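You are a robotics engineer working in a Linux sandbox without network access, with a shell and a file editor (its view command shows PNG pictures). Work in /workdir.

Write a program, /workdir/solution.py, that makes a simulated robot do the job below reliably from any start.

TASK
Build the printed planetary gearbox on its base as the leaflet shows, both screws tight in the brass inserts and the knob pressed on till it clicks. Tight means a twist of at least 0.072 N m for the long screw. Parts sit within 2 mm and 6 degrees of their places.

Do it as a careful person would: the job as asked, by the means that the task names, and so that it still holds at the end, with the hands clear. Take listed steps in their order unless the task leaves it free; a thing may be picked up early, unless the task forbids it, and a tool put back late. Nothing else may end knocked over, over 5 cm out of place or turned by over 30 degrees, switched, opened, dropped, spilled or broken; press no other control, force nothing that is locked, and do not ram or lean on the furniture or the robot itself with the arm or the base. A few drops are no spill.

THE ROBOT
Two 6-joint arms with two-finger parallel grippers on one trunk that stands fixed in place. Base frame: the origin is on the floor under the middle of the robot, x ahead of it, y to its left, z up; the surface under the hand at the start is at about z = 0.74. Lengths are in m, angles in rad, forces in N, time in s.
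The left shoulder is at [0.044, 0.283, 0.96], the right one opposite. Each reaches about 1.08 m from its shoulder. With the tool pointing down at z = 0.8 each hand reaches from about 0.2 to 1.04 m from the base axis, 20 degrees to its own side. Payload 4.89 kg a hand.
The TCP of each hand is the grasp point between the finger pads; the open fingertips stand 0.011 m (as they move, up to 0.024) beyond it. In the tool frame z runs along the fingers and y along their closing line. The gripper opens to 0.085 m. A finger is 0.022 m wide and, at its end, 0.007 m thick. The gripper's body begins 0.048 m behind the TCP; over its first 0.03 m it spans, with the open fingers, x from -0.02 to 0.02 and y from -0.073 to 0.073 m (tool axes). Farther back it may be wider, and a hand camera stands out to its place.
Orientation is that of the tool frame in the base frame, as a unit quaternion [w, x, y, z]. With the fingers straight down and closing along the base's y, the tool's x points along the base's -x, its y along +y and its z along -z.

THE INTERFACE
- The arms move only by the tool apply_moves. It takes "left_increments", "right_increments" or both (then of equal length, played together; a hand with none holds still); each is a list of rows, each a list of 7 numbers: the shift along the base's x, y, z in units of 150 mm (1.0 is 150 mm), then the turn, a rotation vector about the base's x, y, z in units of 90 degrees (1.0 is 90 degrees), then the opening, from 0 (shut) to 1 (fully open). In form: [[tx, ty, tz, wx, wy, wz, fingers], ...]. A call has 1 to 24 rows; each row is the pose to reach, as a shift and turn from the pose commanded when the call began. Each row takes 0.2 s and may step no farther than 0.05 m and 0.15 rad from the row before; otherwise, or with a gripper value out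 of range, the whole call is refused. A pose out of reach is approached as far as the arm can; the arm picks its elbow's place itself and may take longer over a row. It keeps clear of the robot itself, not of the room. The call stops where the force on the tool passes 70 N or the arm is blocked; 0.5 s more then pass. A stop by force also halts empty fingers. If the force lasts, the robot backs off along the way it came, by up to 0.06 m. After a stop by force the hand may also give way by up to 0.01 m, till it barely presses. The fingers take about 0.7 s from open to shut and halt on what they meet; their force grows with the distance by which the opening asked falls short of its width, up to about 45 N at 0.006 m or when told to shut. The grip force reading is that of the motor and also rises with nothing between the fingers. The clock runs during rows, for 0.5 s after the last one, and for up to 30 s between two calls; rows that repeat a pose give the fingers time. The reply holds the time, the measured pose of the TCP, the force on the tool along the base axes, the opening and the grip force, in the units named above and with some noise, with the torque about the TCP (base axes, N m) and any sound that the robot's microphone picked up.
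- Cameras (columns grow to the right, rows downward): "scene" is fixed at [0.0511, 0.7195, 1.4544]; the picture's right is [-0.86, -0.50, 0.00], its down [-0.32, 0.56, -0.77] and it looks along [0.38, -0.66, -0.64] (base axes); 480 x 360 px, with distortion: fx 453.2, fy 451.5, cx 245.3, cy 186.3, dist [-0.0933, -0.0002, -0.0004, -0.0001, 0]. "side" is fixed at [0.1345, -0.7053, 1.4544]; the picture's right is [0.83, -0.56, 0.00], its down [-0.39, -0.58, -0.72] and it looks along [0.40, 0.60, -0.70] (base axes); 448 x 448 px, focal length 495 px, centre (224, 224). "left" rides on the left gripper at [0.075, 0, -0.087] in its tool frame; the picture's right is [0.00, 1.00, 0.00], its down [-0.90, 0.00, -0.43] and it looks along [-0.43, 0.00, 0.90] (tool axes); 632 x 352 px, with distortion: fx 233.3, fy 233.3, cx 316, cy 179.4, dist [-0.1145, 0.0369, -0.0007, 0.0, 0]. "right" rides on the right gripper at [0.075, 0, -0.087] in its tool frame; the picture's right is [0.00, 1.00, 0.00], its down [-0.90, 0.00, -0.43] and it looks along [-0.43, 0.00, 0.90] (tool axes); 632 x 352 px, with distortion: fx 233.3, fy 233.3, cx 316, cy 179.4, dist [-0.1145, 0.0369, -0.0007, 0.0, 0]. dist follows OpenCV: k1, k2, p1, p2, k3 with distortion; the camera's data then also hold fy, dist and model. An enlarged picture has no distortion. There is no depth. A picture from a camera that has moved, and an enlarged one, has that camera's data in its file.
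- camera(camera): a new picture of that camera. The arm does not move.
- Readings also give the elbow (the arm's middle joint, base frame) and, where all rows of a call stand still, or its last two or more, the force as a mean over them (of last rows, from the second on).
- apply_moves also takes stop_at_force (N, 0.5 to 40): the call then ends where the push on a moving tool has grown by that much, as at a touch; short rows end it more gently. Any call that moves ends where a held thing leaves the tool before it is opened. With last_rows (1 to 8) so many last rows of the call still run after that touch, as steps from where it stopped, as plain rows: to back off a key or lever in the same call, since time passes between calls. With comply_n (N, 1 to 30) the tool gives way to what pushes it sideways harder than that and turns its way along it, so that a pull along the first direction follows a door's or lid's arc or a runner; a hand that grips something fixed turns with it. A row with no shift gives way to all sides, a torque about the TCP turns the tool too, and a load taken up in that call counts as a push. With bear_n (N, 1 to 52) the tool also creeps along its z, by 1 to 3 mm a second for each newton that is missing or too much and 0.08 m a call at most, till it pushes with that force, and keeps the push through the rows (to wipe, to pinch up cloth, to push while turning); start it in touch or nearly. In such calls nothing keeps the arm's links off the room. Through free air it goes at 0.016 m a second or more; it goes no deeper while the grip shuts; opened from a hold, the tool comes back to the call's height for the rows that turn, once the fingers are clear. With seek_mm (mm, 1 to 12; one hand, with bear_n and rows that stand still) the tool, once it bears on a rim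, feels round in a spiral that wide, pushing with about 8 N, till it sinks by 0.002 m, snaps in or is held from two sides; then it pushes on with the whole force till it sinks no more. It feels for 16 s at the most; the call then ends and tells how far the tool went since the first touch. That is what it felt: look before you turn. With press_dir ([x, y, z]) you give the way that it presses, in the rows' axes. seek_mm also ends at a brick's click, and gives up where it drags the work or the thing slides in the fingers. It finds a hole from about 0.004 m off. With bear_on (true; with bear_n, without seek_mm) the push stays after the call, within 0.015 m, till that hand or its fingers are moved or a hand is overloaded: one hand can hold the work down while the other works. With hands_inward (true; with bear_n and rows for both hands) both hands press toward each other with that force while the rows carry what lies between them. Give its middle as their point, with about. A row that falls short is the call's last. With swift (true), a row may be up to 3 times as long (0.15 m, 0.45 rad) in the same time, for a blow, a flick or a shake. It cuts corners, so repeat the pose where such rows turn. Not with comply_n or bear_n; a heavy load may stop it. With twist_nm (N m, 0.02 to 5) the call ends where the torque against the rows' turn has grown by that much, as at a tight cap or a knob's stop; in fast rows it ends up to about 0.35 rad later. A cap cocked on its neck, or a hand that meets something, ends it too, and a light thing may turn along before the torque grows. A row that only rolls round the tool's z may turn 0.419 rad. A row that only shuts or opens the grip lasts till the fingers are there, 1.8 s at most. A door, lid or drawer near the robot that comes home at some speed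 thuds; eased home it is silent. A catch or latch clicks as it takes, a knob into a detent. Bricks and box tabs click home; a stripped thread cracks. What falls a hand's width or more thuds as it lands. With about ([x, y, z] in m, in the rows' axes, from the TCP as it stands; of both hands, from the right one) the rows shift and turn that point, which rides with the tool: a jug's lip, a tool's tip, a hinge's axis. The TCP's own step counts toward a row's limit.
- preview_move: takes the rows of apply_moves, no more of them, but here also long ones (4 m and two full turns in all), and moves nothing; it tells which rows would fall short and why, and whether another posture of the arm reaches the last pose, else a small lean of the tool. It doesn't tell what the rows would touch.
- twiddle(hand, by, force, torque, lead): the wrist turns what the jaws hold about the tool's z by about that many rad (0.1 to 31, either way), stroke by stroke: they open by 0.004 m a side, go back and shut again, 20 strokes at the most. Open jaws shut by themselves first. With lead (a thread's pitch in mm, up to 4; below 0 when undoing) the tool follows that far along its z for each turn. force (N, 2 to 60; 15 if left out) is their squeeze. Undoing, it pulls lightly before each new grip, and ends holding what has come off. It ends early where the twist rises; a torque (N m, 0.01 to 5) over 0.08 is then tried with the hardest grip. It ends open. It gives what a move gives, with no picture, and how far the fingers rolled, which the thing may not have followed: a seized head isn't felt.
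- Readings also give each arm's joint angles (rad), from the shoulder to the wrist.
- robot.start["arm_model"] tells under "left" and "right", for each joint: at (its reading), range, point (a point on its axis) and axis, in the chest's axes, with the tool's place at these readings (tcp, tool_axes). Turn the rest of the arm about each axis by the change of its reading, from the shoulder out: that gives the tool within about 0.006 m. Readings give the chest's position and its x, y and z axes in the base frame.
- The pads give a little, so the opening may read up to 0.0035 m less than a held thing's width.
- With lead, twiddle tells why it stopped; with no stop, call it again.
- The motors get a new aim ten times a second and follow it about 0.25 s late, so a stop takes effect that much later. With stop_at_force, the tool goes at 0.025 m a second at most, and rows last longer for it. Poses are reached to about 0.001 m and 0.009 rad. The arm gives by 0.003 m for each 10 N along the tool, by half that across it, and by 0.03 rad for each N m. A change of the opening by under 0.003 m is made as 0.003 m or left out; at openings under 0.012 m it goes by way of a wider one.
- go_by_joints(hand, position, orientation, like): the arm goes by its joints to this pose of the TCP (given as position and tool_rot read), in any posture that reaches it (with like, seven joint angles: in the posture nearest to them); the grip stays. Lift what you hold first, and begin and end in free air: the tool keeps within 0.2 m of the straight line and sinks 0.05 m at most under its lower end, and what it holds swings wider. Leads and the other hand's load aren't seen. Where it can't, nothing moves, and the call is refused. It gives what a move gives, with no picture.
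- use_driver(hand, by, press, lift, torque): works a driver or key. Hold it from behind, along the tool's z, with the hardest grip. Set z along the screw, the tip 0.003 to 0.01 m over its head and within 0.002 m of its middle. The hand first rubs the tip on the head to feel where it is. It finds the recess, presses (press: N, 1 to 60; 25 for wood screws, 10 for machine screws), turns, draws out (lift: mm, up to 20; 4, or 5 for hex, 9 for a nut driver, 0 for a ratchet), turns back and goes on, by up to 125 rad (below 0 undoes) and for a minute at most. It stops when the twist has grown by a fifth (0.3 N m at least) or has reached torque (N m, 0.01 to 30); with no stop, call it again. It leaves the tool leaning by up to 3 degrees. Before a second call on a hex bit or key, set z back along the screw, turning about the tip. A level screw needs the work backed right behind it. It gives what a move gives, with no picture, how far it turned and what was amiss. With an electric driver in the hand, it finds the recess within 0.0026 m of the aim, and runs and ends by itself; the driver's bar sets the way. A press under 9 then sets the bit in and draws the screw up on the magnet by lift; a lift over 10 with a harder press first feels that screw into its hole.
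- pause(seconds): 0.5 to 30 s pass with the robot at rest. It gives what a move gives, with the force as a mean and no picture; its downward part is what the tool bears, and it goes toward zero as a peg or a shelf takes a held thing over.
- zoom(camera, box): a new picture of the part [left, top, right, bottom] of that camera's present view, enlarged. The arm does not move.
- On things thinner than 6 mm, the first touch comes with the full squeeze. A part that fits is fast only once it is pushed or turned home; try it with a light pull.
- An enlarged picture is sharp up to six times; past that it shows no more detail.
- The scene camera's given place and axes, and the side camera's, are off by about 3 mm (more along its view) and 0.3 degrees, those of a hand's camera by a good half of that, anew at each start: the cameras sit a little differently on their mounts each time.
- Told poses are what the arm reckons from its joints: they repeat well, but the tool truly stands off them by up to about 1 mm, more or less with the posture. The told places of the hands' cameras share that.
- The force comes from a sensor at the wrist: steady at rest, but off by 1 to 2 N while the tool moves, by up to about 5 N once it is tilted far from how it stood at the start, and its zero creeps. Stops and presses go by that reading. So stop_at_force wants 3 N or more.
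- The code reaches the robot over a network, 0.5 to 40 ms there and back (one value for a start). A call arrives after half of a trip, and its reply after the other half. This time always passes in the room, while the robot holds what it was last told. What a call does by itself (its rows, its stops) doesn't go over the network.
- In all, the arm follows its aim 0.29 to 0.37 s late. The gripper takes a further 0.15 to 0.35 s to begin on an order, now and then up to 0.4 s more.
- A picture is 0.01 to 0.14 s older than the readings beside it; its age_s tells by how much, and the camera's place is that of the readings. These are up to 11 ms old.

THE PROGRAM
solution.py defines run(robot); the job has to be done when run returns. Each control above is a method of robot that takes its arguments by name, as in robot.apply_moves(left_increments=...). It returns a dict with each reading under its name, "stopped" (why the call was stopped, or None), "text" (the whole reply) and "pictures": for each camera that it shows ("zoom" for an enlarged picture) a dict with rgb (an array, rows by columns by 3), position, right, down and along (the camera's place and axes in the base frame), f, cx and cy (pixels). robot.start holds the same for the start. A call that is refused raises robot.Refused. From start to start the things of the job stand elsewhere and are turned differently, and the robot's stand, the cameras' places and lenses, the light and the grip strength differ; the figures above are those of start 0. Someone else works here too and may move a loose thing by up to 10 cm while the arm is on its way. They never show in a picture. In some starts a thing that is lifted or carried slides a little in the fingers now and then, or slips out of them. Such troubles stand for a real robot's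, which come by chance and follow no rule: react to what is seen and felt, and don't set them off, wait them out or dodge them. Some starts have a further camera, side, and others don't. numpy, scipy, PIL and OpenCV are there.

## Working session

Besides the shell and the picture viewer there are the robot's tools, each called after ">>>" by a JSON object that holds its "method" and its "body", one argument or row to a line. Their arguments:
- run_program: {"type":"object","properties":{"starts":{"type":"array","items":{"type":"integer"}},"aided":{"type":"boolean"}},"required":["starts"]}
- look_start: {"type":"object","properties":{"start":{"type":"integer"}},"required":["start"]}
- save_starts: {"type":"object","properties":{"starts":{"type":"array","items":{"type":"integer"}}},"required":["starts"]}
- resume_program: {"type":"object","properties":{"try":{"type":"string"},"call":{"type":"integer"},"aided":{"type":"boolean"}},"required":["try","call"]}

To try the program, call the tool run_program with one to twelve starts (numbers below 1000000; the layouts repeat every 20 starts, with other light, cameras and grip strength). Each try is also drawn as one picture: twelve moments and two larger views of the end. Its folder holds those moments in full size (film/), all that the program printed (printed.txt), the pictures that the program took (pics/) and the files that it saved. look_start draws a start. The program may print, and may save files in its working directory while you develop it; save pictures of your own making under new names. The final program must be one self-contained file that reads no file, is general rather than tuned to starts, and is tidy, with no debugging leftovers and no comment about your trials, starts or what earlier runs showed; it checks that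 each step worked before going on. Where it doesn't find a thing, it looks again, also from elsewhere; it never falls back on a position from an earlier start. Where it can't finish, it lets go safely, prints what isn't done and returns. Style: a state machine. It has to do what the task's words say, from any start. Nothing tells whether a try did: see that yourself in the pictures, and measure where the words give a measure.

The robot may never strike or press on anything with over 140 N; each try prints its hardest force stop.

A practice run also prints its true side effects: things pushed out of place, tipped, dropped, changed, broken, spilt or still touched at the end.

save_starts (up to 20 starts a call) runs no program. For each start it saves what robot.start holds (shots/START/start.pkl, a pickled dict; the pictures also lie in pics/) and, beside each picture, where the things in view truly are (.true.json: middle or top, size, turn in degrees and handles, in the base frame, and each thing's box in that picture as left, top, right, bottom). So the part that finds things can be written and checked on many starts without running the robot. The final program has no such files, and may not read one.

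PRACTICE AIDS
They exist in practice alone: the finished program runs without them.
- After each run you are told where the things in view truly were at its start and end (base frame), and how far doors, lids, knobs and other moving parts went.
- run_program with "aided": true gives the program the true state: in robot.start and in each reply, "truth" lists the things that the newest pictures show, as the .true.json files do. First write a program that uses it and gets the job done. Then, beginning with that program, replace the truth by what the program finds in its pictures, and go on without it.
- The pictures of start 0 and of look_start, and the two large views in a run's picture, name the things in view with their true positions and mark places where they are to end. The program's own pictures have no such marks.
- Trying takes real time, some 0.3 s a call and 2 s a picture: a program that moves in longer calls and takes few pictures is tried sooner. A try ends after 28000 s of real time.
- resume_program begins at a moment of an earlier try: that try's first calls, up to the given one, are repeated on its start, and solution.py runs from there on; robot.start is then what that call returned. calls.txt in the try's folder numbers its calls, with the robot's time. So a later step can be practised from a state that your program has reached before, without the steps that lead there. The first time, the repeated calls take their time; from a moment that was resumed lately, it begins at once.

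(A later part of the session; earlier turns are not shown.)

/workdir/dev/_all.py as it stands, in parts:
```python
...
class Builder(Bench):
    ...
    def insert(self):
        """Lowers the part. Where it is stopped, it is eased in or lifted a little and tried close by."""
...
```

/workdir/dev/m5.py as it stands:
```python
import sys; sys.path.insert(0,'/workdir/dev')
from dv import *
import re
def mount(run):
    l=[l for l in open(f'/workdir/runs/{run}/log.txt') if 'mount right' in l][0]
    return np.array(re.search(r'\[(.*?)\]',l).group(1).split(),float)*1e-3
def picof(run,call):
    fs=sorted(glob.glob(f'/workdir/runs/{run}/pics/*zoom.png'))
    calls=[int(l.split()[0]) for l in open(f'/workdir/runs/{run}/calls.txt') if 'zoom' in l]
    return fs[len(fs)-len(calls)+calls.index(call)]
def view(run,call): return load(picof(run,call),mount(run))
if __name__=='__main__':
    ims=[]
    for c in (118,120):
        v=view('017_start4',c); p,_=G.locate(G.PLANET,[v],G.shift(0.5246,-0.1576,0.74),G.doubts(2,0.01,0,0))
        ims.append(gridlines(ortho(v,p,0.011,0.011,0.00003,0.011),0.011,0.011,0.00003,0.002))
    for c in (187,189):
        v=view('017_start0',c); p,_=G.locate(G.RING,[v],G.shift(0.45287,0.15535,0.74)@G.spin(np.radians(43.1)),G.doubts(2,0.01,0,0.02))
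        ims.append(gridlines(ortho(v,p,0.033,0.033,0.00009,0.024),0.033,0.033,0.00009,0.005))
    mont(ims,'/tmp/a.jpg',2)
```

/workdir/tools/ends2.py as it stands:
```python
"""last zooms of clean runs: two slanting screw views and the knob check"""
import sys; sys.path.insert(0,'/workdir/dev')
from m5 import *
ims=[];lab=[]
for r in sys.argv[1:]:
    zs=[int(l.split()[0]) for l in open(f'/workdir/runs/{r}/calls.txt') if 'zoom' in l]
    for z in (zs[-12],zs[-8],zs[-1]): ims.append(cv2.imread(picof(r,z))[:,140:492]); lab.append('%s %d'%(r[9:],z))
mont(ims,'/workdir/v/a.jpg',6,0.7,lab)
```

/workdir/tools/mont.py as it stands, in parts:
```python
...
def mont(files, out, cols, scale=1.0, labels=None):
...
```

View /workdir/v/a.jpg

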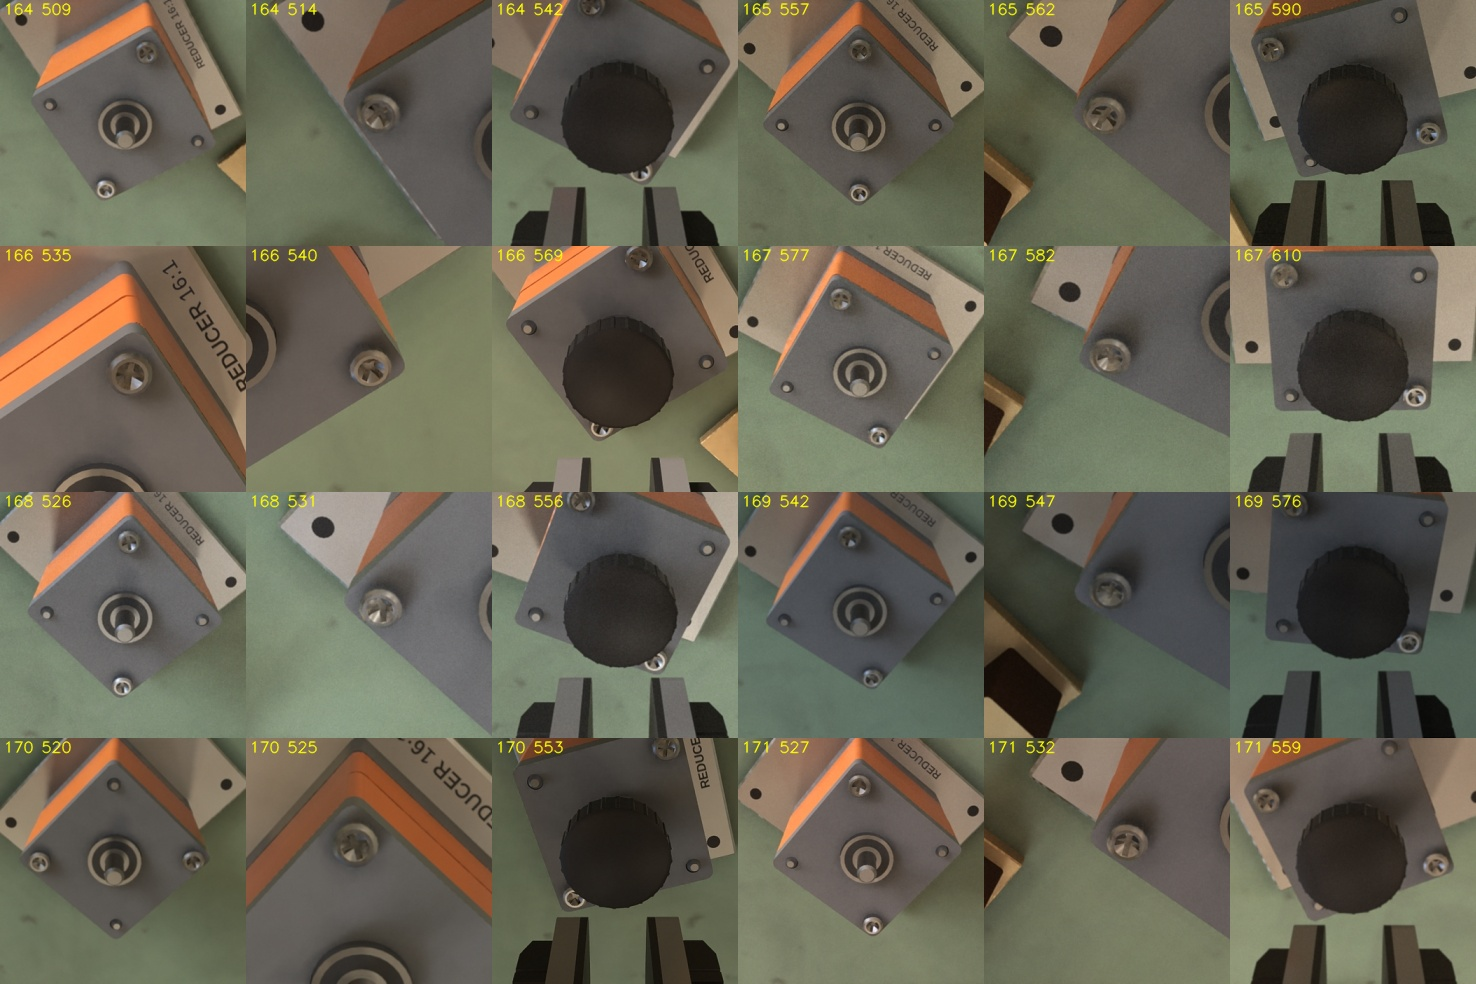

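View /workdir/runs/038_start169/film.png

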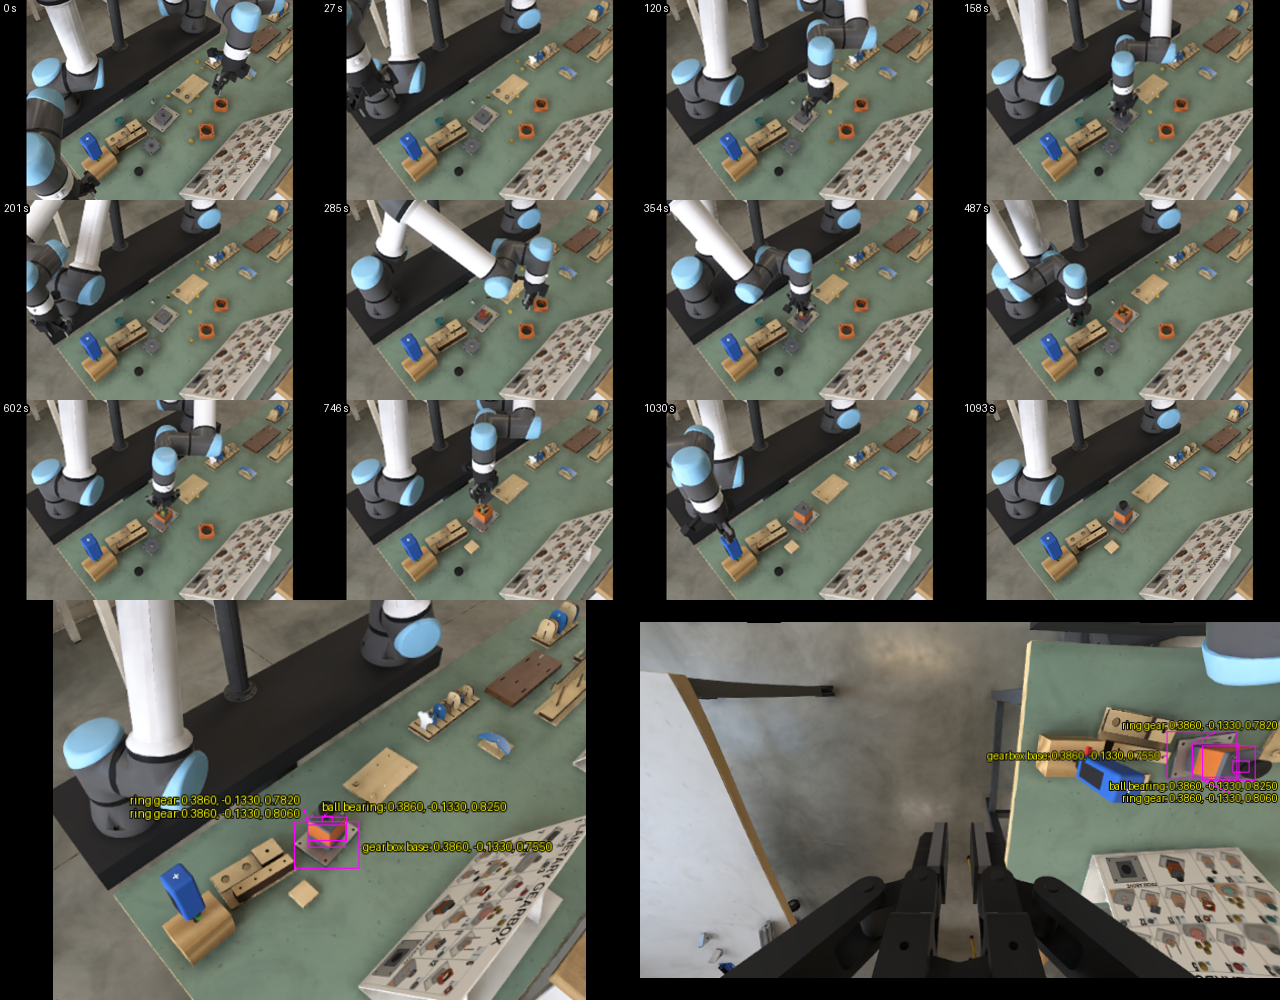

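```bash
cd /workdir && grep -n "^[a-z].*: " runs/037_start14[5679]/log.txt | cut -c1-140; grep -n -B12 -A6 "did not get to its place" runs/037_start149/log.txt | cut -c1-260 | head -40; for s in 165 169; do grep -n "pause" runs/038_start$s/calls.txt | head; done
```

```text
runs/037_start145/log.txt:99:dowel 1: it slipped out of the fingers
runs/037_start146/log.txt:93:dowel 1: it slipped out of the fingers
runs/037_start146/log.txt:329:screw 1: it slipped out of the fingers
runs/037_start147/log.txt:98:the bearing in the base: it slipped out of the fingers
runs/037_start147/log.txt:298:dowel 2: it slipped out of the fingers
runs/037_start149/log.txt:146:the output carrier: the hand did not get to its place
runs/037_start149/log.txt:532:planet 1 of stage 2: it slipped out of the fingers
134-      go<press             #76 l [ 383.95 -132.26  825.62] yaw  -14.3 tilt  0.5 err   0.1  -0.3  -1.9 F  -0.3   0.7  -0.5 w 12.7 T 0.01 
135-== check [the bearing in the base] call 76 t=170 real 258 cpu 51
136-      #77 apply_moves: left joints allow a turn about the tool's z of: [3.491, -2.443]
137-      go<rise              #77 l [ 383.95 -132.46  855.82] yaw  -14.3 tilt  0.5 err   0.1  -0.5  -1.7 F  -0.4   0.5  -0.6 w 12.7 T 0.00 
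138-    check          #78 [ 383.96 -131.94  766.49] yaw   90.1 tilt  0.1 share 1.00  moved  0.13  0.05  0.49
139-== choose [the output carrier] call 78 t=171 real 261 cpu 51
140-      #79 apply_moves: left joints allow a turn about the tool's z of: [2.094, -3.84]
141-      #80 apply_moves: left joints allow a turn about the tool's z of: [1.92, -4.014]
142-      go<park              #80 l [ 349.56  680.44 1147.92] yaw   -0.3 tilt  0.3 err  -0.4   0.4  -2.1 F  -0.3   0.9  -0.1 w 12.7 T 0.00 
143-    plan right [ 275.48 -455.88  776.59] yaw  -44.5 tilt 14.3 part [ 269.51 -450.02  740.00] yaw   60.5 tilt  0.0
144-== pick [the output carrier] call 80 t=179 real 266 cpu 52
145-      #81 apply_moves: right hand out of reach, approached as far as the arm can: row 15 (row 15: the arm would meet the robot's body; short by 0.017 m and 0.0 rad) | right joints allow a turn about the tool's z of: [0.0, -2.618]
146:the output carrier: the hand did not get to its place
147-== recover [the output carrier] call 81 t=184 real 270 cpu 52
148-      #84 apply_moves: right joints allow a turn about the tool's z of: [0.0, -2.618]
149-      set_fingers<back_off #84 r [ 262.89 -513.55  876.19] yaw  -44.6 tilt  0.3 err   0.0   0.0   0.0 F  -0.2   0.4   0.8 w 52.5 T 0.02 
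150-      #85 apply_moves: right joints allow a turn about the tool's z of: [3.316, -2.618]
151-      go<back_off          #85 r [ 262.69 -512.75  916.29] yaw  -44.6 tilt  0.3 err  -0.4   0.7   0.1 F  -0.3   0.2   0.7 w 52.5 T -0.01 
152-== choose [the output carrier] call 85 t=189 real 273 cpu 52
313:313 608.1 s pause
314:314 609.1 s pause
78:78 196.1 s pause
79:79 197.1 s pause
317:317 625.1 s pause
318:318 626.1 s pause
```

```bash
cd /workdir && sed -n 153,166p runs/037_start149/log.txt | cut -c1-200;  sed -n 85,100p runs/037_start146/log.txt | cut -c1-200; sed -n 305,320p runs/038_start165/calls.txt | tr '\n' ';'; echo; sed -n 309,324p runs/038_start169/calls.txt | tr '\n' ';'; cat > /tmp/t17.py <<'E'
import sys; sys.path.insert(0,'/workdir/dev')
from m5 import *
ims=[];lab=[]
for r,c in (('038_start165',312),('038_start169',316)):
    zs=[int(l.split()[0]) for l in open(f'/workdir/runs/{r}/calls.txt') if 'zoom' in l]; i=zs.index(c)
    for z in zs[i-1:i+2]: ims.append(cv2.imread(picof(r,z))[:,100:532]); lab.append('%s %d'%(r[9:],z))
mont(ims,'/workdir/v/a.jpg',3,1,lab)
E
python3 /tmp/t17.py
```

```text
    plan right [ 270.12 -450.02  778.57] yaw    0.5 tilt 14.3 part [ 269.51 -450.02  740.00] yaw   60.5 tilt  0.0
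== pick [the output carrier] call 85 t=189 real 275 cpu 53
      #86 apply_moves: right joints allow a turn about the tool's z of: [3.491, -2.443]
      #88 apply_moves: right joints allow a turn about the tool's z of: [3.491, -2.443]
    measure_part   #89 [ 269.52 -449.76  740.03] yaw   60.6 tilt  0.3 share 0.80  moved  0.02  0.27  0.03
    measure_part   #89 [ 269.41 -449.70  740.05] yaw   60.6 tilt  0.3 share 0.80  moved -0.12  0.06  0.02
      #90 apply_moves: right joints allow a turn about the tool's z of: [3.665, -2.443]
      go<pick              #90 r [ 275.43 -449.54  802.35] yaw    0.6 tilt 14.1 err  -0.7   0.1   0.3 F   0.4  -0.7  -0.4 w 52.5 T -0.01 
      #91 apply_moves: right joints allow a turn about the tool's z of: [3.665, -2.443]
      settle<pick          #91 r [ 276.43 -449.84  802.25] yaw    0.6 tilt 14.1 err  -0.1  -0.2   0.3 F  -0.5  -1.0   0.6 w 52.5 T -0.03 
      #92 apply_moves: right joints allow a turn about the tool's z of: [3.665, -2.443]
      go<pick              #92 r [ 270.53 -449.64  779.25] yaw    0.6 tilt 14.1 err  -0.0   0.1   0.6 F   0.2  -0.5  -0.1 w 52.5 T 0.01 
      #93 apply_moves: right joints allow a turn about the tool's z of: [3.665, -2.443]
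      set_fingers<pick     #93 r [ 270.53 -449.54  779.35] yaw    0.6 tilt 14.1 err  -0.0   0.2   0.7 F   0.1  -0.4   0.0 w 40.0 T 0.02 
      #53 apply_moves: right joints allow a turn about the tool's z of: [3.142, -2.967]
      settle<pick          #53 r [ 363.72 -286.08  852.64] yaw    4.6 tilt  0.2 err   0.0  -0.6   0.2 F  -0.2   0.0   0.4 w 14.0 T 0.02 
      #54 apply_moves: right joints allow a turn about the tool's z of: [3.142, -2.967]
      go<pick              #54 r [ 363.92 -285.68  822.74] yaw    4.6 tilt  0.2 err   0.2  -0.2   0.1 F  -0.2  -0.2   0.5 w 13.6 T -0.01 
      #55 apply_moves: right joints allow a turn about the tool's z of: [3.142, -2.967]
      set_fingers<pick     #55 r [ 363.92 -285.78  822.74] yaw    4.6 tilt  0.2 err   0.2  -0.3   0.1 F  -0.3  -0.2   0.5 w 4.8 T -0.01 
      #56 apply_moves: right joints allow a turn about the tool's z of: [3.142, -2.967] | stopped in row 8 (right hand): the held thing left the tool; the commanded pose is now the measured one
      go<rise              #56 r [ 363.22 -285.48  877.64] yaw    4.6 tilt  0.2 err  -0.5  -0.0 -20.0 F  -0.3   0.7  -0.1 w 0.0 T 0.00 STOP
dowel 1: it slipped out of the fingers
== recover [dowel 1] call 56 t=153 real 235 cpu 52
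      #59 apply_moves: right joints allow a turn about the tool's z of: [3.142, -2.967]
      set_fingers<back_off #59 r [ 363.32 -285.48  877.64] yaw    4.6 tilt  0.2 err   0.0   0.0   0.0 F  -0.1   0.3  -0.2 w 14.0 T 0.01 
      #60 apply_moves: right joints allow a turn about the tool's z of: [3.142, -2.967]
      go<back_off          #60 r [ 362.82 -285.58  917.74] yaw    4.6 tilt  0.2 err  -0.4  -0.2   0.1 F  -0.2   0.2  -0.1 w 14.0 T 0.01 
== choose [dowel 1] call 60 t=158 real 238 cpu 52
== search [dowel 1] call 60 t=158 real 238 cpu 52
305 592.9 s zoom;306 597.4 s apply_moves;307 598.9 s apply_moves;308 600.4 s apply_moves;309 602.5 s apply_moves;310 604.4 s apply_moves;311 606.7 s apply_moves;312 606.8 s zoom;313 608.1 s pause;314 609.1 s pause;315 612.0 s apply_moves;316 617.7 s apply_moves;317 620.1 s apply_moves;318 621.8 s apply_moves;319 623.7 s apply_moves;320 628.7 s apply_moves;
309 611.1 s zoom;310 613.0 s apply_moves;311 613.1 s zoom;312 617.4 s apply_moves;313 619.5 s apply_moves;314 621.4 s apply_moves;315 623.6 s apply_moves;316 623.7 s zoom;317 625.1 s pause;318 626.1 s pause;319 629.0 s apply_moves;320 632.9 s apply_moves;321 632.9 s zoom;322 633.2 s zoom;323 635.0 s apply_moves;324 638.2 s apply_moves;
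```

View /workdir/v/a.jpg

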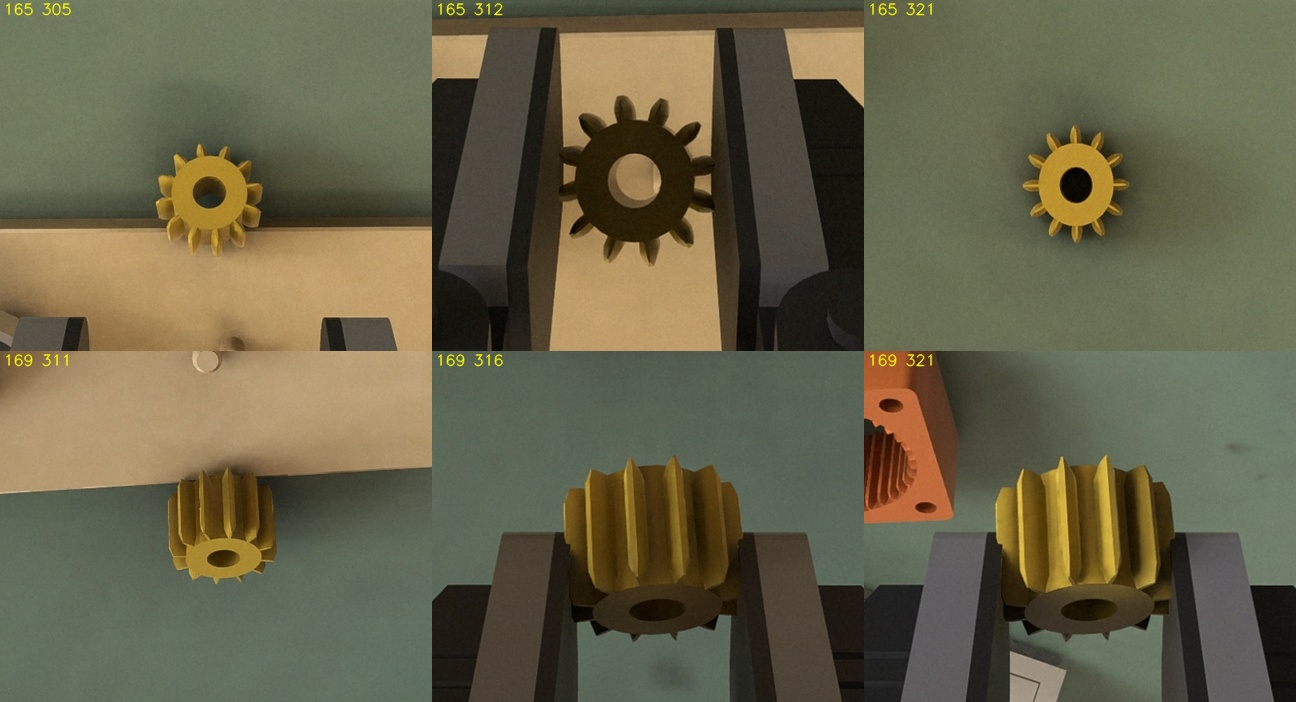

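>>> {"method": "run_program", "body": {
  "starts": [172,173,174,175,176,177,178,179]
}}

```text
start 172: the program ran to its end; ended at 1149 s after 587 calls; force stops 0; side effects: none; picture: runs/039_start172/film.png
truly, at the start (base frame, m): gearbox base middle [0.555, -0.147, 0.755], turned 174.0 degrees; planet gear middle [0.281, -0.034, 0.746], turned 97.0 degrees; planet gear middle [0.53, -0.013, 0.746], turned -114.0 degrees; planet gear middle [0.357, -0.108, 0.746], turned -176.0 degrees; planet gear middle [0.267, -0.147, 0.746], turned 32.0 degrees; planet gear middle [0.344, -0.201, 0.746], turned -101.0 degrees; planet gear middle [0.494, 0.203, 0.746], turned -38.0 degrees; ball bearing middle [0.352, 0.007, 0.756], turned -90.0 degrees; ball bearing middle [0.408, 0.007, 0.756], turned -90.0 degrees; output carrier middle [0.403, -0.448, 0.757], turned 155.0 degrees; middle carrier middle [0.423, -0.112, 0.756], turned -87.0 degrees; sun gear middle [0.28, -0.421, 0.761], turned -141.0 degrees; dowel pin middle [0.41, -0.25, 0.785], turned -90.0 degrees; dowel pin middle [0.41, -0.285, 0.785], turned -90.0 degrees; ring gear middle [0.495, 0.084, 0.752], turned 43.0 degrees; ring gear middle [0.602, 0.181, 0.752], turned -77.0 degrees
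truly, at the end (base frame, m): gearbox base middle [0.557, -0.146, 0.755], turned 173.0 degrees; planet gear middle [0.543, -0.145, 0.808], turned 61.0 degrees; planet gear middle [0.544, -0.154, 0.787], turned -98.0 degrees; planet gear middle [0.566, -0.133, 0.808], turned -147.0 degrees; planet gear middle [0.557, -0.131, 0.787], turned 115.0 degrees; planet gear middle [0.565, -0.159, 0.808], turned -65.0 degrees; planet gear middle [0.57, -0.153, 0.787], turned -43.0 degrees; ball bearing middle [0.558, -0.145, 0.825], turned -91.0 degrees; ball bearing middle [0.557, -0.146, 0.769], turned -86.0 degrees; output carrier middle [0.557, -0.146, 0.774], turned -148.0 degrees; middle carrier middle [0.558, -0.146, 0.797], turned -62.0 degrees; sun gear middle [0.558, -0.145, 0.823], turned -138.0 degrees; dowel pin middle [0.532, -0.166, 0.789], turned -86.0 degrees; dowel pin middle [0.582, -0.126, 0.789], turned -87.0 degrees; ring gear middle [0.557, -0.145, 0.806], turned -7.0 degrees; ring gear middle [0.557, -0.146, 0.782], turned -97.0 degrees
the output carrier: the fingers did not close on it
The gearbox is built.

start 173: the program ran to its end; ended at 980 s after 549 calls; force stops 0; side effects: none; picture: runs/039_start173/film.png
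truly, at the start (base frame, m): gearbox base middle [0.462, -0.021, 0.755], turned -5.0 degrees; planet gear middle [0.23, 0.094, 0.746], turned -46.0 degrees; planet gear middle [0.348, -0.105, 0.746], turned 136.0 degrees; planet gear middle [0.489, -0.118, 0.746], turned 32.0 degrees; planet gear middle [0.518, 0.222, 0.746], turned 153.0 degrees; planet gear middle [0.557, -0.174, 0.746], turned 80.0 degrees; planet gear middle [0.494, 0.097, 0.746], turned -101.0 degrees; ball bearing middle [0.301, 0.01, 0.756], turned -84.0 degrees; ball bearing middle [0.357, 0.016, 0.756], turned -84.0 degrees; output carrier middle [0.252, -0.392, 0.757], turned -2.0 degrees; middle carrier middle [0.323, -0.44, 0.756], turned -46.0 degrees; sun gear middle [0.219, -0.305, 0.761], turned -30.0 degrees; dowel pin middle [0.386, -0.236, 0.785], turned -93.0 degrees; dowel pin middle [0.385, -0.271, 0.785], turned -93.0 degrees; ring gear middle [0.287, -0.122, 0.752], turned 1.0 degrees; ring gear middle [0.604, 0.154, 0.752], turned -112.0 degrees
truly, at the end (base frame, m): gearbox base middle [0.462, -0.02, 0.755], turned -5.0 degrees; planet gear middle [0.453, -0.031, 0.808], turned 7.0 degrees; planet gear middle [0.456, -0.004, 0.808], turned 51.0 degrees; planet gear middle [0.477, -0.018, 0.787], turned 22.0 degrees; planet gear middle [0.477, -0.02, 0.808], turned -174.0 degrees; planet gear middle [0.455, -0.032, 0.787], turned 145.0 degrees; planet gear middle [0.454, -0.006, 0.787], turned 179.0 degrees; ball bearing middle [0.461, -0.019, 0.825], turned -88.0 degrees; ball bearing middle [0.462, -0.02, 0.769], turned -81.0 degrees; output carrier middle [0.462, -0.019, 0.774], turned 3.0 degrees; middle carrier middle [0.462, -0.018, 0.797], turned -7.0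 degrees; sun gear middle [0.461, -0.019, 0.823], turned -30.0 degrees; dowel pin middle [0.437, -0.04, 0.789], turned -86.0 degrees; dowel pin middle [0.486, 0.001, 0.789], turned -73.0 degrees; ring gear middle [0.462, -0.019, 0.782], turned -5.0 degrees; ring gear middle [0.461, -0.019, 0.806], turned -96.0 degrees
The gearbox is built.

start 174: the program ran to its end; ended at 1916 s after 925 calls; force stops 0; side effects: none; picture: runs/039_start174/film.png
truly, at the start (base frame, m): gearbox base middle [0.402, 0.06, 0.755], turned 15.0 degrees; planet gear middle [0.514, 0.405, 0.746], turned -20.0 degrees; planet gear middle [0.631, 0.108, 0.746], turned 126.0 degrees; planet gear middle [0.664, 0.15, 0.746], turned -112.0 degrees; planet gear middle [0.53, 0.038, 0.746], turned 128.0 degrees; planet gear middle [0.322, 0.307, 0.746], turned -112.0 degrees; planet gear middle [0.551, 0.128, 0.746], turned 109.0 degrees; ball bearing middle [0.402, 0.157, 0.756], turned -90.0 degrees; ball bearing middle [0.458, 0.157, 0.756], turned -90.0 degrees; output carrier middle [0.406, -0.061, 0.757], turned 167.0 degrees; middle carrier middle [0.618, 0.027, 0.756], turned 124.0 degrees; sun gear middle [0.331, -0.161, 0.761], turned -106.0 degrees; dowel pin middle [0.471, -0.138, 0.785], turned -89.0 degrees; dowel pin middle [0.471, -0.173, 0.785], turned -89.0 degrees; ring gear middle [0.645, 0.3, 0.752], turned 137.0 degrees; ring gear middle [0.547, 0.266, 0.752], turned -80.0 degrees
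truly, at the end (base frame, m): gearbox base middle [0.403, 0.058, 0.755], turned 15.0 degrees; planet gear middle [0.416, 0.049, 0.808], turned -20.0 degrees; planet gear middle [0.405, 0.073, 0.808], turned 103.0 degrees; planet gear middle [0.389, 0.052, 0.808], turned -21.0 degrees; planet gear middle [0.415, 0.068, 0.787], turned -141.0 degrees; planet gear middle [0.407, 0.044, 0.787], turned -154.0 degrees; planet gear middle [0.389, 0.063, 0.787], turned 130.0 degrees; ball bearing middle [0.403, 0.058, 0.825], turned -109.0 degrees; ball bearing middle [0.403, 0.058, 0.769], turned -92.0 degrees; output carrier middle [0.404, 0.058, 0.774], turned 163.0 degrees; middle carrier middle [0.403, 0.058, 0.797], turned -156.0 degrees; sun gear middle [0.403, 0.058, 0.823], turned -98.0 degrees; dowel pin middle [0.419, 0.086, 0.789], turned -86.0 degrees; dowel pin middle [0.387, 0.031, 0.789], turned -109.0 degrees; ring gear middle [0.403, 0.058, 0.782], turned 105.0 degrees; ring gear middle [0.403, 0.058, 0.806], turned -75.0 degrees
planet 1 of stage 1: it slipped out of the fingers
planet 1 of stage 2: it slipped out of the fingers
planet 1 of stage 2: it is not to be seen
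planet 1 of stage 2: it is not to be seen
planet 3 of stage 2: the place is out of the hand's reach
The gearbox is built.

start 175: the program ran to its end; ended at 1118 s after 606 calls; force stops 0; side effects: none; picture: runs/039_start175/film.png
truly, at the start (base frame, m): gearbox base middle [0.414, -0.178, 0.755], turned -104.0 degrees; planet gear middle [0.491, -0.06, 0.746], turned 75.0 degrees; planet gear middle [0.428, 0.043, 0.746], turned 77.0 degrees; planet gear middle [0.47, 0.012, 0.746], turned -28.0 degrees; planet gear middle [0.224, -0.023, 0.746], turned -169.0 degrees; planet gear middle [0.464, 0.081, 0.746], turned -175.0 degrees; planet gear middle [0.403, -0.077, 0.746], turned -106.0 degrees; ball bearing middle [0.29, -0.014, 0.756], turned -94.0 degrees; ball bearing middle [0.346, -0.018, 0.756], turned -94.0 degrees; output carrier middle [0.268, -0.495, 0.757], turned 159.0 degrees; middle carrier middle [0.552, -0.295, 0.756], turned 136.0 degrees; sun gear middle [0.45, -0.453, 0.761], turned -40.0 degrees; dowel pin middle [0.38, -0.306, 0.785], turned -87.0 degrees; dowel pin middle [0.382, -0.341, 0.785], turned -87.0 degrees; ring gear middle [0.544, -0.185, 0.752], turned 40.0 degrees; ring gear middle [0.271, -0.113, 0.752], turned -150.0 degrees
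truly, at the end (base frame, m): gearbox base middle [0.414, -0.178, 0.755], turned -104.0 degrees; planet gear middle [0.405, -0.166, 0.787], turned -165.0 degrees; planet gear middle [0.417, -0.163, 0.808], turned -2.0 degrees; planet gear middle [0.429, -0.176, 0.787], turned -44.0 degrees; planet gear middle [0.426, -0.188, 0.808], turned 116.0 degrees; planet gear middle [0.409, -0.192, 0.787], turned -104.0 degrees; planet gear middle [0.4, -0.182, 0.808], turned -121.0 degrees; ball bearing middle [0.415, -0.177, 0.825], turned -85.0 degrees; ball bearing middle [0.414, -0.178, 0.769], turned -90.0 degrees; output carrier middle [0.414, -0.178, 0.774], turned -111.0 degrees; middle carrier middle [0.414, -0.178, 0.797], turned 77.0 degrees; sun gear middle [0.415, -0.177, 0.823], turned -37.0 degrees; dowel pin middle [0.398, -0.15, 0.789], turned -92.0 degrees; dowel pin middle [0.43, -0.205, 0.789], turned -73.0 degrees; ring gear middle [0.414, -0.178, 0.806], turned 76.0 degrees; ring gear middle [0.414, -0.178, 0.782], turned 166.0 degrees
the output carrier: the fingers did not close on it
the output carrier: the hand did not get to its place
the output carrier: the hand did not get to its place
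The gearbox is built.

start 176: the program ran to its end; ended at 1188 s after 611 calls; force stops 0; side effects: none; picture: runs/039_start176/film.png
truly, at the start (base frame, m): gearbox base middle [0.498, -0.016, 0.755], turned 52.0 degrees; planet gear middle [0.45, 0.092, 0.746], turned -90.0 degrees; planet gear middle [0.41, 0.096, 0.746], turned -86.0 degrees; planet gear middle [0.308, 0.157, 0.746], turned 126.0 degrees; planet gear middle [0.446, -0.16, 0.746], turned 113.0 degrees; planet gear middle [0.332, -0.194, 0.746], turned -107.0 degrees; planet gear middle [0.248, 0.151, 0.746], turned 30.0 degrees; ball bearing middle [0.255, -0.086, 0.756], turned -86.0 degrees; ball bearing middle [0.311, -0.082, 0.756], turned -86.0 degrees; output carrier middle [0.549, -0.434, 0.757], turned 12.0 degrees; middle carrier middle [0.232, -0.315, 0.756], turned -90.0 degrees; sun gear middle [0.487, -0.359, 0.761], turned -73.0 degrees; dowel pin middle [0.377, -0.293, 0.785], turned -99.0 degrees; dowel pin middle [0.372, -0.328, 0.785], turned -99.0 degrees; ring gear middle [0.259, -0.178, 0.752], turned -78.0 degrees; ring gear middle [0.521, 0.155, 0.752], turned 7.0 degrees
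truly, at the end (base frame, m): gearbox base middle [0.499, -0.017, 0.755], turned 52.0 degrees; planet gear middle [0.51, -0.028, 0.808], turned -16.0 degrees; planet gear middle [0.489, -0.006, 0.787], turned -93.0 degrees; planet gear middle [0.514, -0.014, 0.787], turned 146.0 degrees; planet gear middle [0.495, -0.031, 0.787], turned -10.0 degrees; ball bearing middle [0.499, -0.018, 0.825], turned -119.0 degrees; ball bearing middle [0.499, -0.017, 0.769], turned -93.0 degrees; output carrier middle [0.499, -0.017, 0.774], turned 13.0 degrees; middle carrier middle [0.5, -0.018, 0.797], turned -162.0 degrees; sun gear middle [0.499, -0.017, 0.823], turned -88.0 degrees; dowel pin middle [0.495, 0.015, 0.789], turned -94.0 degrees; dowel pin middle [0.503, -0.049, 0.789], turned -117.0 degrees; ring gear middle [0.499, -0.017, 0.782], turned -38.0 degrees; ring gear middle [0.499, -0.017, 0.806], turned -38.0 degrees; gearbox cover middle [0.499, -0.018, 0.822], turned -128.0 degrees; long screw middle [0.467, -0.021, 0.797], turned -30.0 degrees
the output carrier: the place is out of the hand's reach
planet 1 of stage 1: the fingers did not close on it
The gearbox is built.

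start 177: the program ran to its end; ended at 1016 s after 567 calls; force stops 0; side effects: none; picture: runs/039_start177/film.png
truly, at the start (base frame, m): gearbox base middle [0.417, -0.054, 0.755], turned -169.0 degrees; planet gear middle [0.567, -0.063, 0.746], turned 90.0 degrees; planet gear middle [0.521, 0.16, 0.746], turned -144.0 degrees; planet gear middle [0.367, 0.33, 0.746], turned -5.0 degrees; planet gear middle [0.447, 0.044, 0.746], turned -27.0 degrees; planet gear middle [0.321, 0.209, 0.746], turned 139.0 degrees; planet gear middle [0.336, 0.093, 0.746], turned 160.0 degrees; ball bearing middle [0.402, 0.107, 0.756], turned -90.0 degrees; ball bearing middle [0.458, 0.107, 0.756], turned -90.0 degrees; output carrier middle [0.456, -0.375, 0.757], turned -72.0 degrees; middle carrier middle [0.641, 0.013, 0.756], turned 68.0 degrees; sun gear middle [0.349, -0.321, 0.761], turned -47.0 degrees; dowel pin middle [0.435, -0.147, 0.785], turned -88.0 degrees; dowel pin middle [0.436, -0.182, 0.785], turned -88.0 degrees; ring gear middle [0.61, 0.104, 0.752], turned -11.0 degrees; ring gear middle [0.545, 0.297, 0.752], turned -102.0 degrees
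truly, at the end (base frame, m): gearbox base middle [0.416, -0.054, 0.755], turned -169.0 degrees; planet gear middle [0.413, -0.039, 0.808], turned 122.0 degrees; planet gear middle [0.426, -0.043, 0.787], turned -109.0 degrees; planet gear middle [0.429, -0.06, 0.808], turned -34.0 degrees; planet gear middle [0.42, -0.068, 0.787], turned -106.0 degrees; planet gear middle [0.401, -0.051, 0.787], turned 132.0 degrees; planet gear middle [0.403, -0.062, 0.808], turned -167.0 degrees; ball bearing middle [0.416, -0.054, 0.825], turned -87.0 degrees; ball bearing middle [0.416, -0.054, 0.769], turned -95.0 degrees; output carrier middle [0.416, -0.054, 0.774], turned -72.0 degrees; middle carrier middle [0.415, -0.054, 0.797], turned 96.0 degrees; sun gear middle [0.416, -0.054, 0.823], turned -56.0 degrees; dowel pin middle [0.434, -0.028, 0.789], turned -91.0 degrees; dowel pin middle [0.398, -0.08, 0.789], turned -69.0 degrees; ring gear middle [0.415, -0.054, 0.782], turned 11.0 degrees; ring gear middle [0.415, -0.054, 0.806], turned -80.0 degrees
The gearbox is built.

start 178: the program ran to its end; ended at 1019 s after 556 calls; force stops 0; side effects: none; picture: runs/039_start178/film.png
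truly, at the start (base frame, m): gearbox base middle [0.49, -0.07, 0.755], turned -90.0 degrees; planet gear middle [0.635, -0.062, 0.746], turned 3.0 degrees; planet gear middle [0.495, 0.025, 0.746], turned -126.0 degrees; planet gear middle [0.558, 0.072, 0.746], turned -101.0 degrees; planet gear middle [0.333, 0.014, 0.746], turned -172.0 degrees; planet gear middle [0.682, -0.088, 0.746], turned -83.0 degrees; planet gear middle [0.326, -0.036, 0.746], turned -6.0 degrees; ball bearing middle [0.402, 0.057, 0.756], turned -90.0 degrees; ball bearing middle [0.458, 0.057, 0.756], turned -90.0 degrees; output carrier middle [0.647, -0.355, 0.757], turned -155.0 degrees; middle carrier middle [0.578, -0.129, 0.756], turned -47.0 degrees; sun gear middle [0.698, -0.146, 0.761], turned 92.0 degrees; dowel pin middle [0.436, -0.171, 0.785], turned -76.0 degrees; dowel pin middle [0.445, -0.204, 0.785], turned -76.0 degrees; ring gear middle [0.645, 0.056, 0.752], turned -147.0 degrees; ring gear middle [0.569, 0.246, 0.752], turned -172.0 degrees
truly, at the end (base frame, m): gearbox base middle [0.492, -0.071, 0.755], turned -91.0 degrees; planet gear middle [0.493, -0.086, 0.808], turned -51.0 degrees; planet gear middle [0.506, -0.064, 0.808], turned -49.0 degrees; planet gear middle [0.478, -0.075, 0.787], turned -108.0 degrees; planet gear middle [0.496, -0.057, 0.787], turned -104.0 degrees; planet gear middle [0.48, -0.064, 0.808], turned -138.0 degrees; planet gear middle [0.503, -0.082, 0.787], turned 101.0 degrees; ball bearing middle [0.492, -0.072, 0.825], turned -101.0 degrees; ball bearing middle [0.492, -0.071, 0.769], turned -90.0 degrees; output carrier middle [0.492, -0.071, 0.774], turned -165.0 degrees; middle carrier middle [0.493, -0.071, 0.797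], turned -90.0 degrees; sun gear middle [0.493, -0.072, 0.823], turned 63.0 degrees; dowel pin middle [0.47, -0.049, 0.789], turned -80.0 degrees; dowel pin middle [0.514, -0.095, 0.789], turned -80.0 degrees; ring gear middle [0.492, -0.072, 0.806], turned 178.0 degrees; ring gear middle [0.492, -0.071, 0.782], turned 179.0 degrees
The gearbox is built.

start 179: the program ran to its end; ended at 1044 s after 593 calls; force stops 0; side effects: none; picture: runs/039_start179/film.png
truly, at the start (base frame, m): gearbox base middle [0.423, 0.017, 0.755], turned 173.0 degrees; planet gear middle [0.395, 0.146, 0.752], turned -25.0 degrees; planet gear middle [0.284, 0.12, 0.746], turned 161.0 degrees; planet gear middle [0.471, 0.168, 0.746], turned -99.0 degrees; planet gear middle [0.273, -0.046, 0.746], turned 49.0 degrees; planet gear middle [0.489, 0.272, 0.746], turned -156.0 degrees; planet gear middle [0.533, -0.043, 0.746], turned 144.0 degrees; ball bearing middle [0.352, 0.107, 0.756], turned -90.0 degrees; ball bearing middle [0.408, 0.107, 0.756], turned -90.0 degrees; output carrier middle [0.42, -0.171, 0.757], turned -138.0 degrees; middle carrier middle [0.432, -0.26, 0.756], turned -10.0 degrees; sun gear middle [0.622, -0.147, 0.761], turned 54.0 degrees; dowel pin middle [0.353, -0.148, 0.785], turned -100.0 degrees; dowel pin middle [0.347, -0.183, 0.785], turned -100.0 degrees; ring gear middle [0.588, 0.134, 0.752], turned 173.0 degrees; ring gear middle [0.563, 0.259, 0.752], turned 113.0 degrees
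truly, at the end (base frame, m): gearbox base middle [0.422, 0.015, 0.755], turned 173.0 degrees; planet gear middle [0.432, 0.003, 0.808], turned -52.0 degrees; planet gear middle [0.437, 0.013, 0.787], turned 165.0 degrees; planet gear middle [0.418, 0.029, 0.787], turned -161.0 degrees; planet gear middle [0.429, 0.029, 0.808], turned 71.0 degrees; planet gear middle [0.408, 0.014, 0.808], turned -100.0 degrees; planet gear middle [0.413, 0.004, 0.787], turned -134.0 degrees; ball bearing middle [0.423, 0.015, 0.769], turned -86.0 degrees; ball bearing middle [0.423, 0.015, 0.825], turned -86.0 degrees; output carrier middle [0.423, 0.015, 0.774], turned -130.0 degrees; middle carrier middle [0.423, 0.016, 0.797], turned 65.0 degrees; sun gear middle [0.423, 0.015, 0.823], turned 54.0 degrees; dowel pin middle [0.397, -0.004, 0.789], turned -108.0 degrees; dowel pin middle [0.447, 0.035, 0.789], turned -108.0 degrees; ring gear middle [0.422, 0.015, 0.782], turned 173.0 degrees; ring gear middle [0.423, 0.015, 0.806], turned 83.0 degrees
The gearbox is built.
```

```bash
cd /workdir && python3 tools/ends2.py 039_start17{2..9} && cp v/a.jpg v/b.jpg; for s in 172 174 175 176; do echo $s $(grep pause runs/039_start$s/calls.txt | awk '{print $1":"$2}' | tr '\n' ' '); done; cat > /tmp/t18.py <<'E'
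import sys; sys.path.insert(0,'/workdir/dev')
from m5 import *
ims=[];lab=[]
for r in ('039_start172','039_start175','039_start176'):
    L=[l.split() for l in open(f'/workdir/runs/{r}/calls.txt')]
    ps=[int(l[0]) for l in L if 'pause' in l][::2]; c=ps[1] if r.endswith('176') else ps[0]
    zs=[int(l[0]) for l in L if 'zoom' in l]; i=max(k for k,z in enumerate(zs) if z<c)
    for z in zs[i-1:i+2]: ims.append(cv2.imread(picof(r,z))); lab.append('%s %d'%(r[9:],z))
mont(ims,'/workdir/v/a.jpg',3,0.7,lab)
E
python3 /tmp/t18.py
```

```text
172 87:209.2 88:210.2
174 111:232.8 112:233.8 338:679.4 339:680.4 434:909.3 435:910.3 492:1072.4 493:1073.5 642:1398.8 643:1399.8
175 79:189.6 80:190.6 115:307.3 116:308.3 120:315.4 121:316.4
176 85:197.4 86:198.4 117:261.3 118:262.3
```

View /workdir/v/b.jpg

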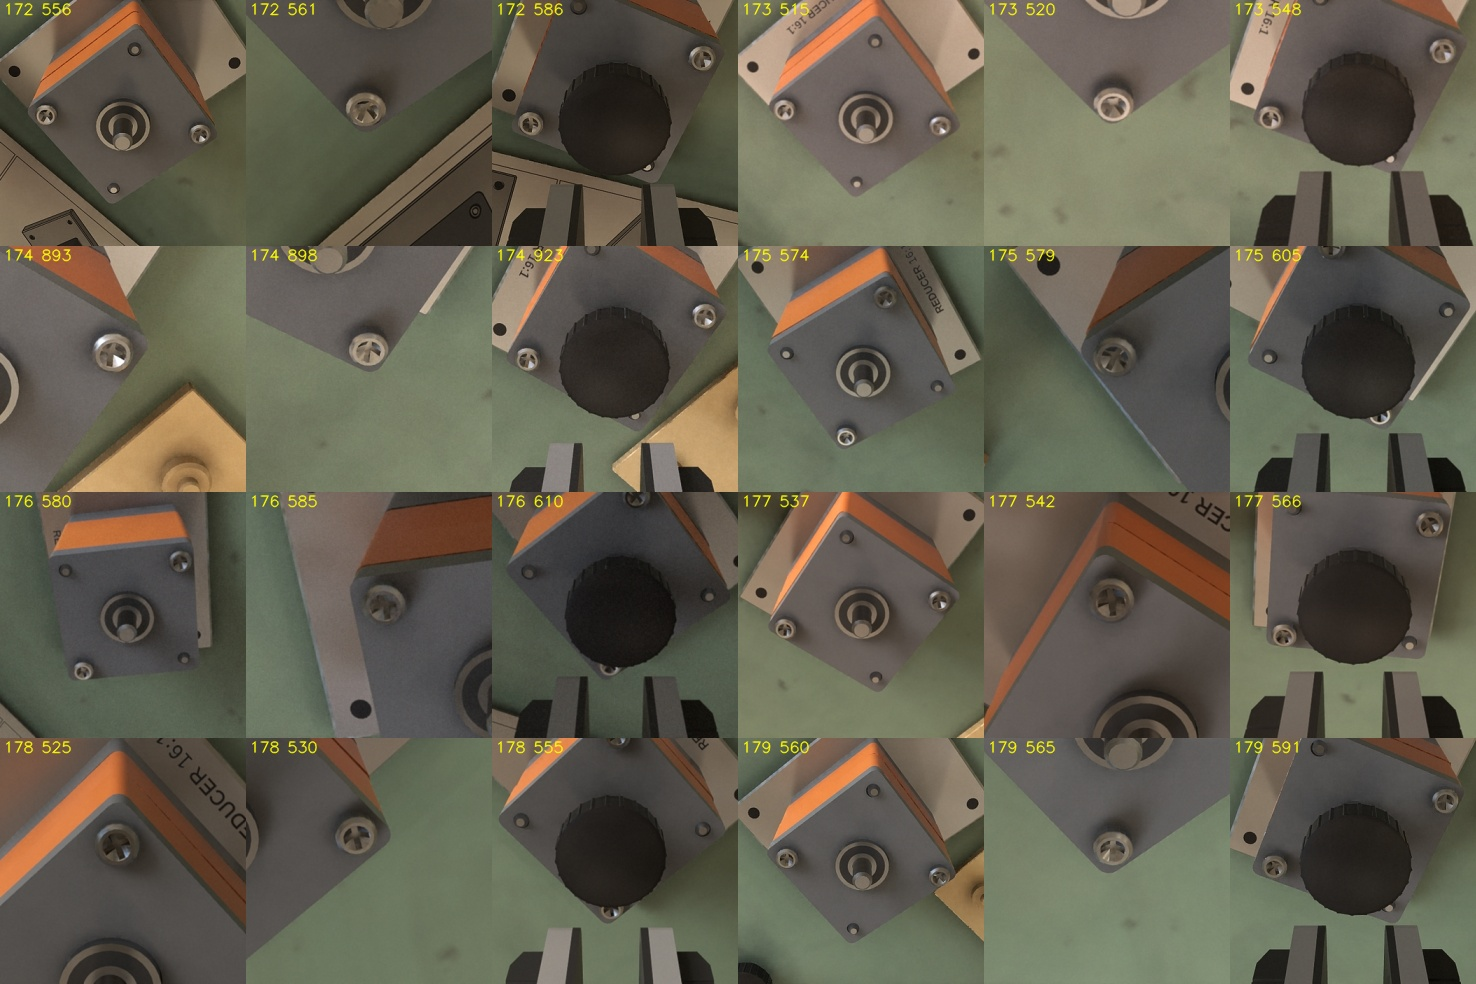

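View /workdir/v/a.jpg

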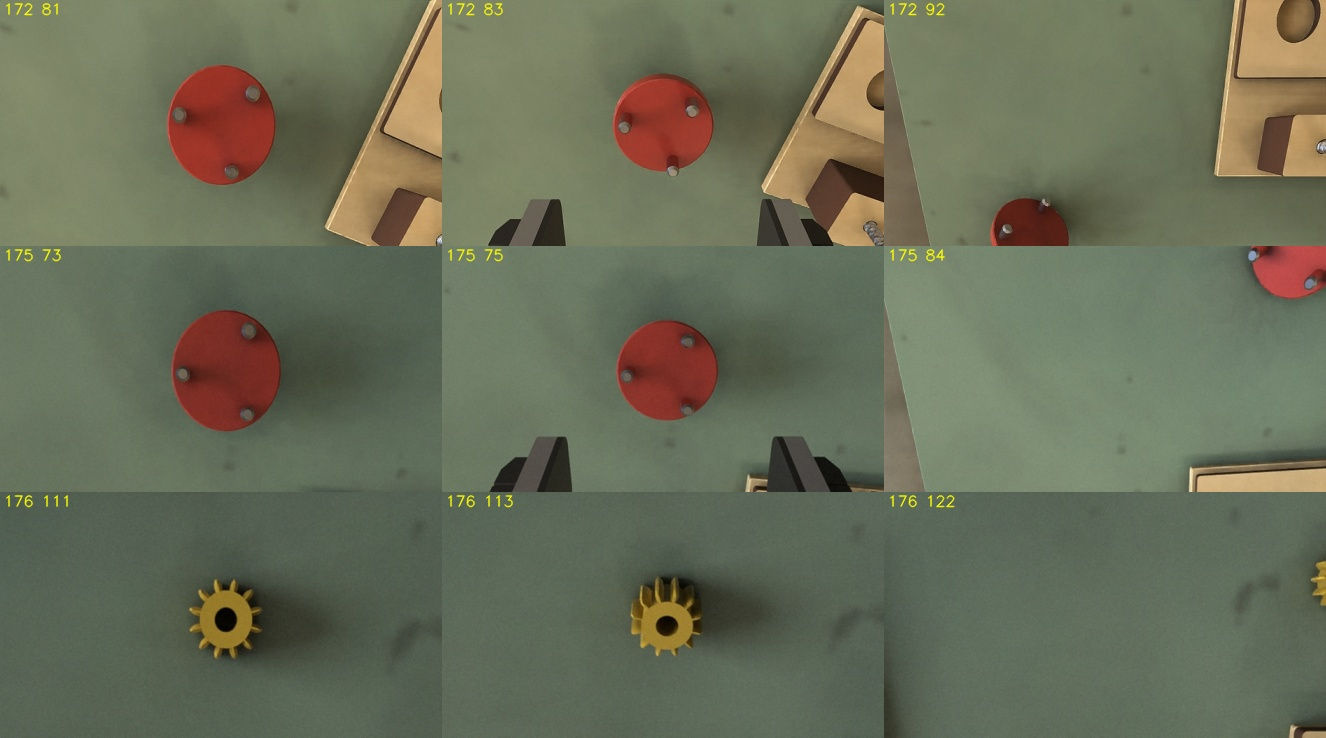

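```bash
cd /workdir && cat > /tmp/t19.py <<'E'
import sys; sys.path.insert(0,'/workdir/dev')
from m5 import *
r='039_start174'; L=[l.split() for l in open(f'/workdir/runs/{r}/calls.txt')]
zs=[int(l[0]) for l in L if 'zoom' in l and 330<int(l[0])<600]
print(zs)
sel=[z for z in zs if z<345][-1:]+[z for z in zs if 340<z<348][:1]+[z for z in zs if 366<z<412][::3]+[z for z in zs if 520<z<600][::3]
mont([cv2.imread(picof(r,z)) for z in sel],'/workdir/v/a.jpg',4,0.5,[str(z) for z in sel])
E
python3 /tmp/t19.py
```

```text
[331, 336, 343, 345, 347, 352, 354, 356, 358, 360, 362, 364, 366, 369, 371, 373, 375, 377, 379, 381, 383, 385, 387, 389, 391, 393, 395, 397, 399, 401, 403, 405, 407, 409, 411, 413, 415, 417, 419, 421, 423, 425, 427, 429, 431, 433, 439, 441, 443, 446, 448, 450, 452, 454, 456, 458, 460, 463, 465, 467, 469, 471, 473, 475, 477, 479, 481, 483, 485, 487, 489, 491, 497, 499, 501, 504, 506, 508, 510, 512, 514, 516, 518, 521, 523, 525, 527, 529, 531, 533, 535, 537, 539, 541, 543, 545, 547, 549, 551, 553, 555, 557, 559, 561, 563, 565, 567, 569, 571, 573, 575, 577, 579, 581, 583, 588, 594, 596, 598]
```

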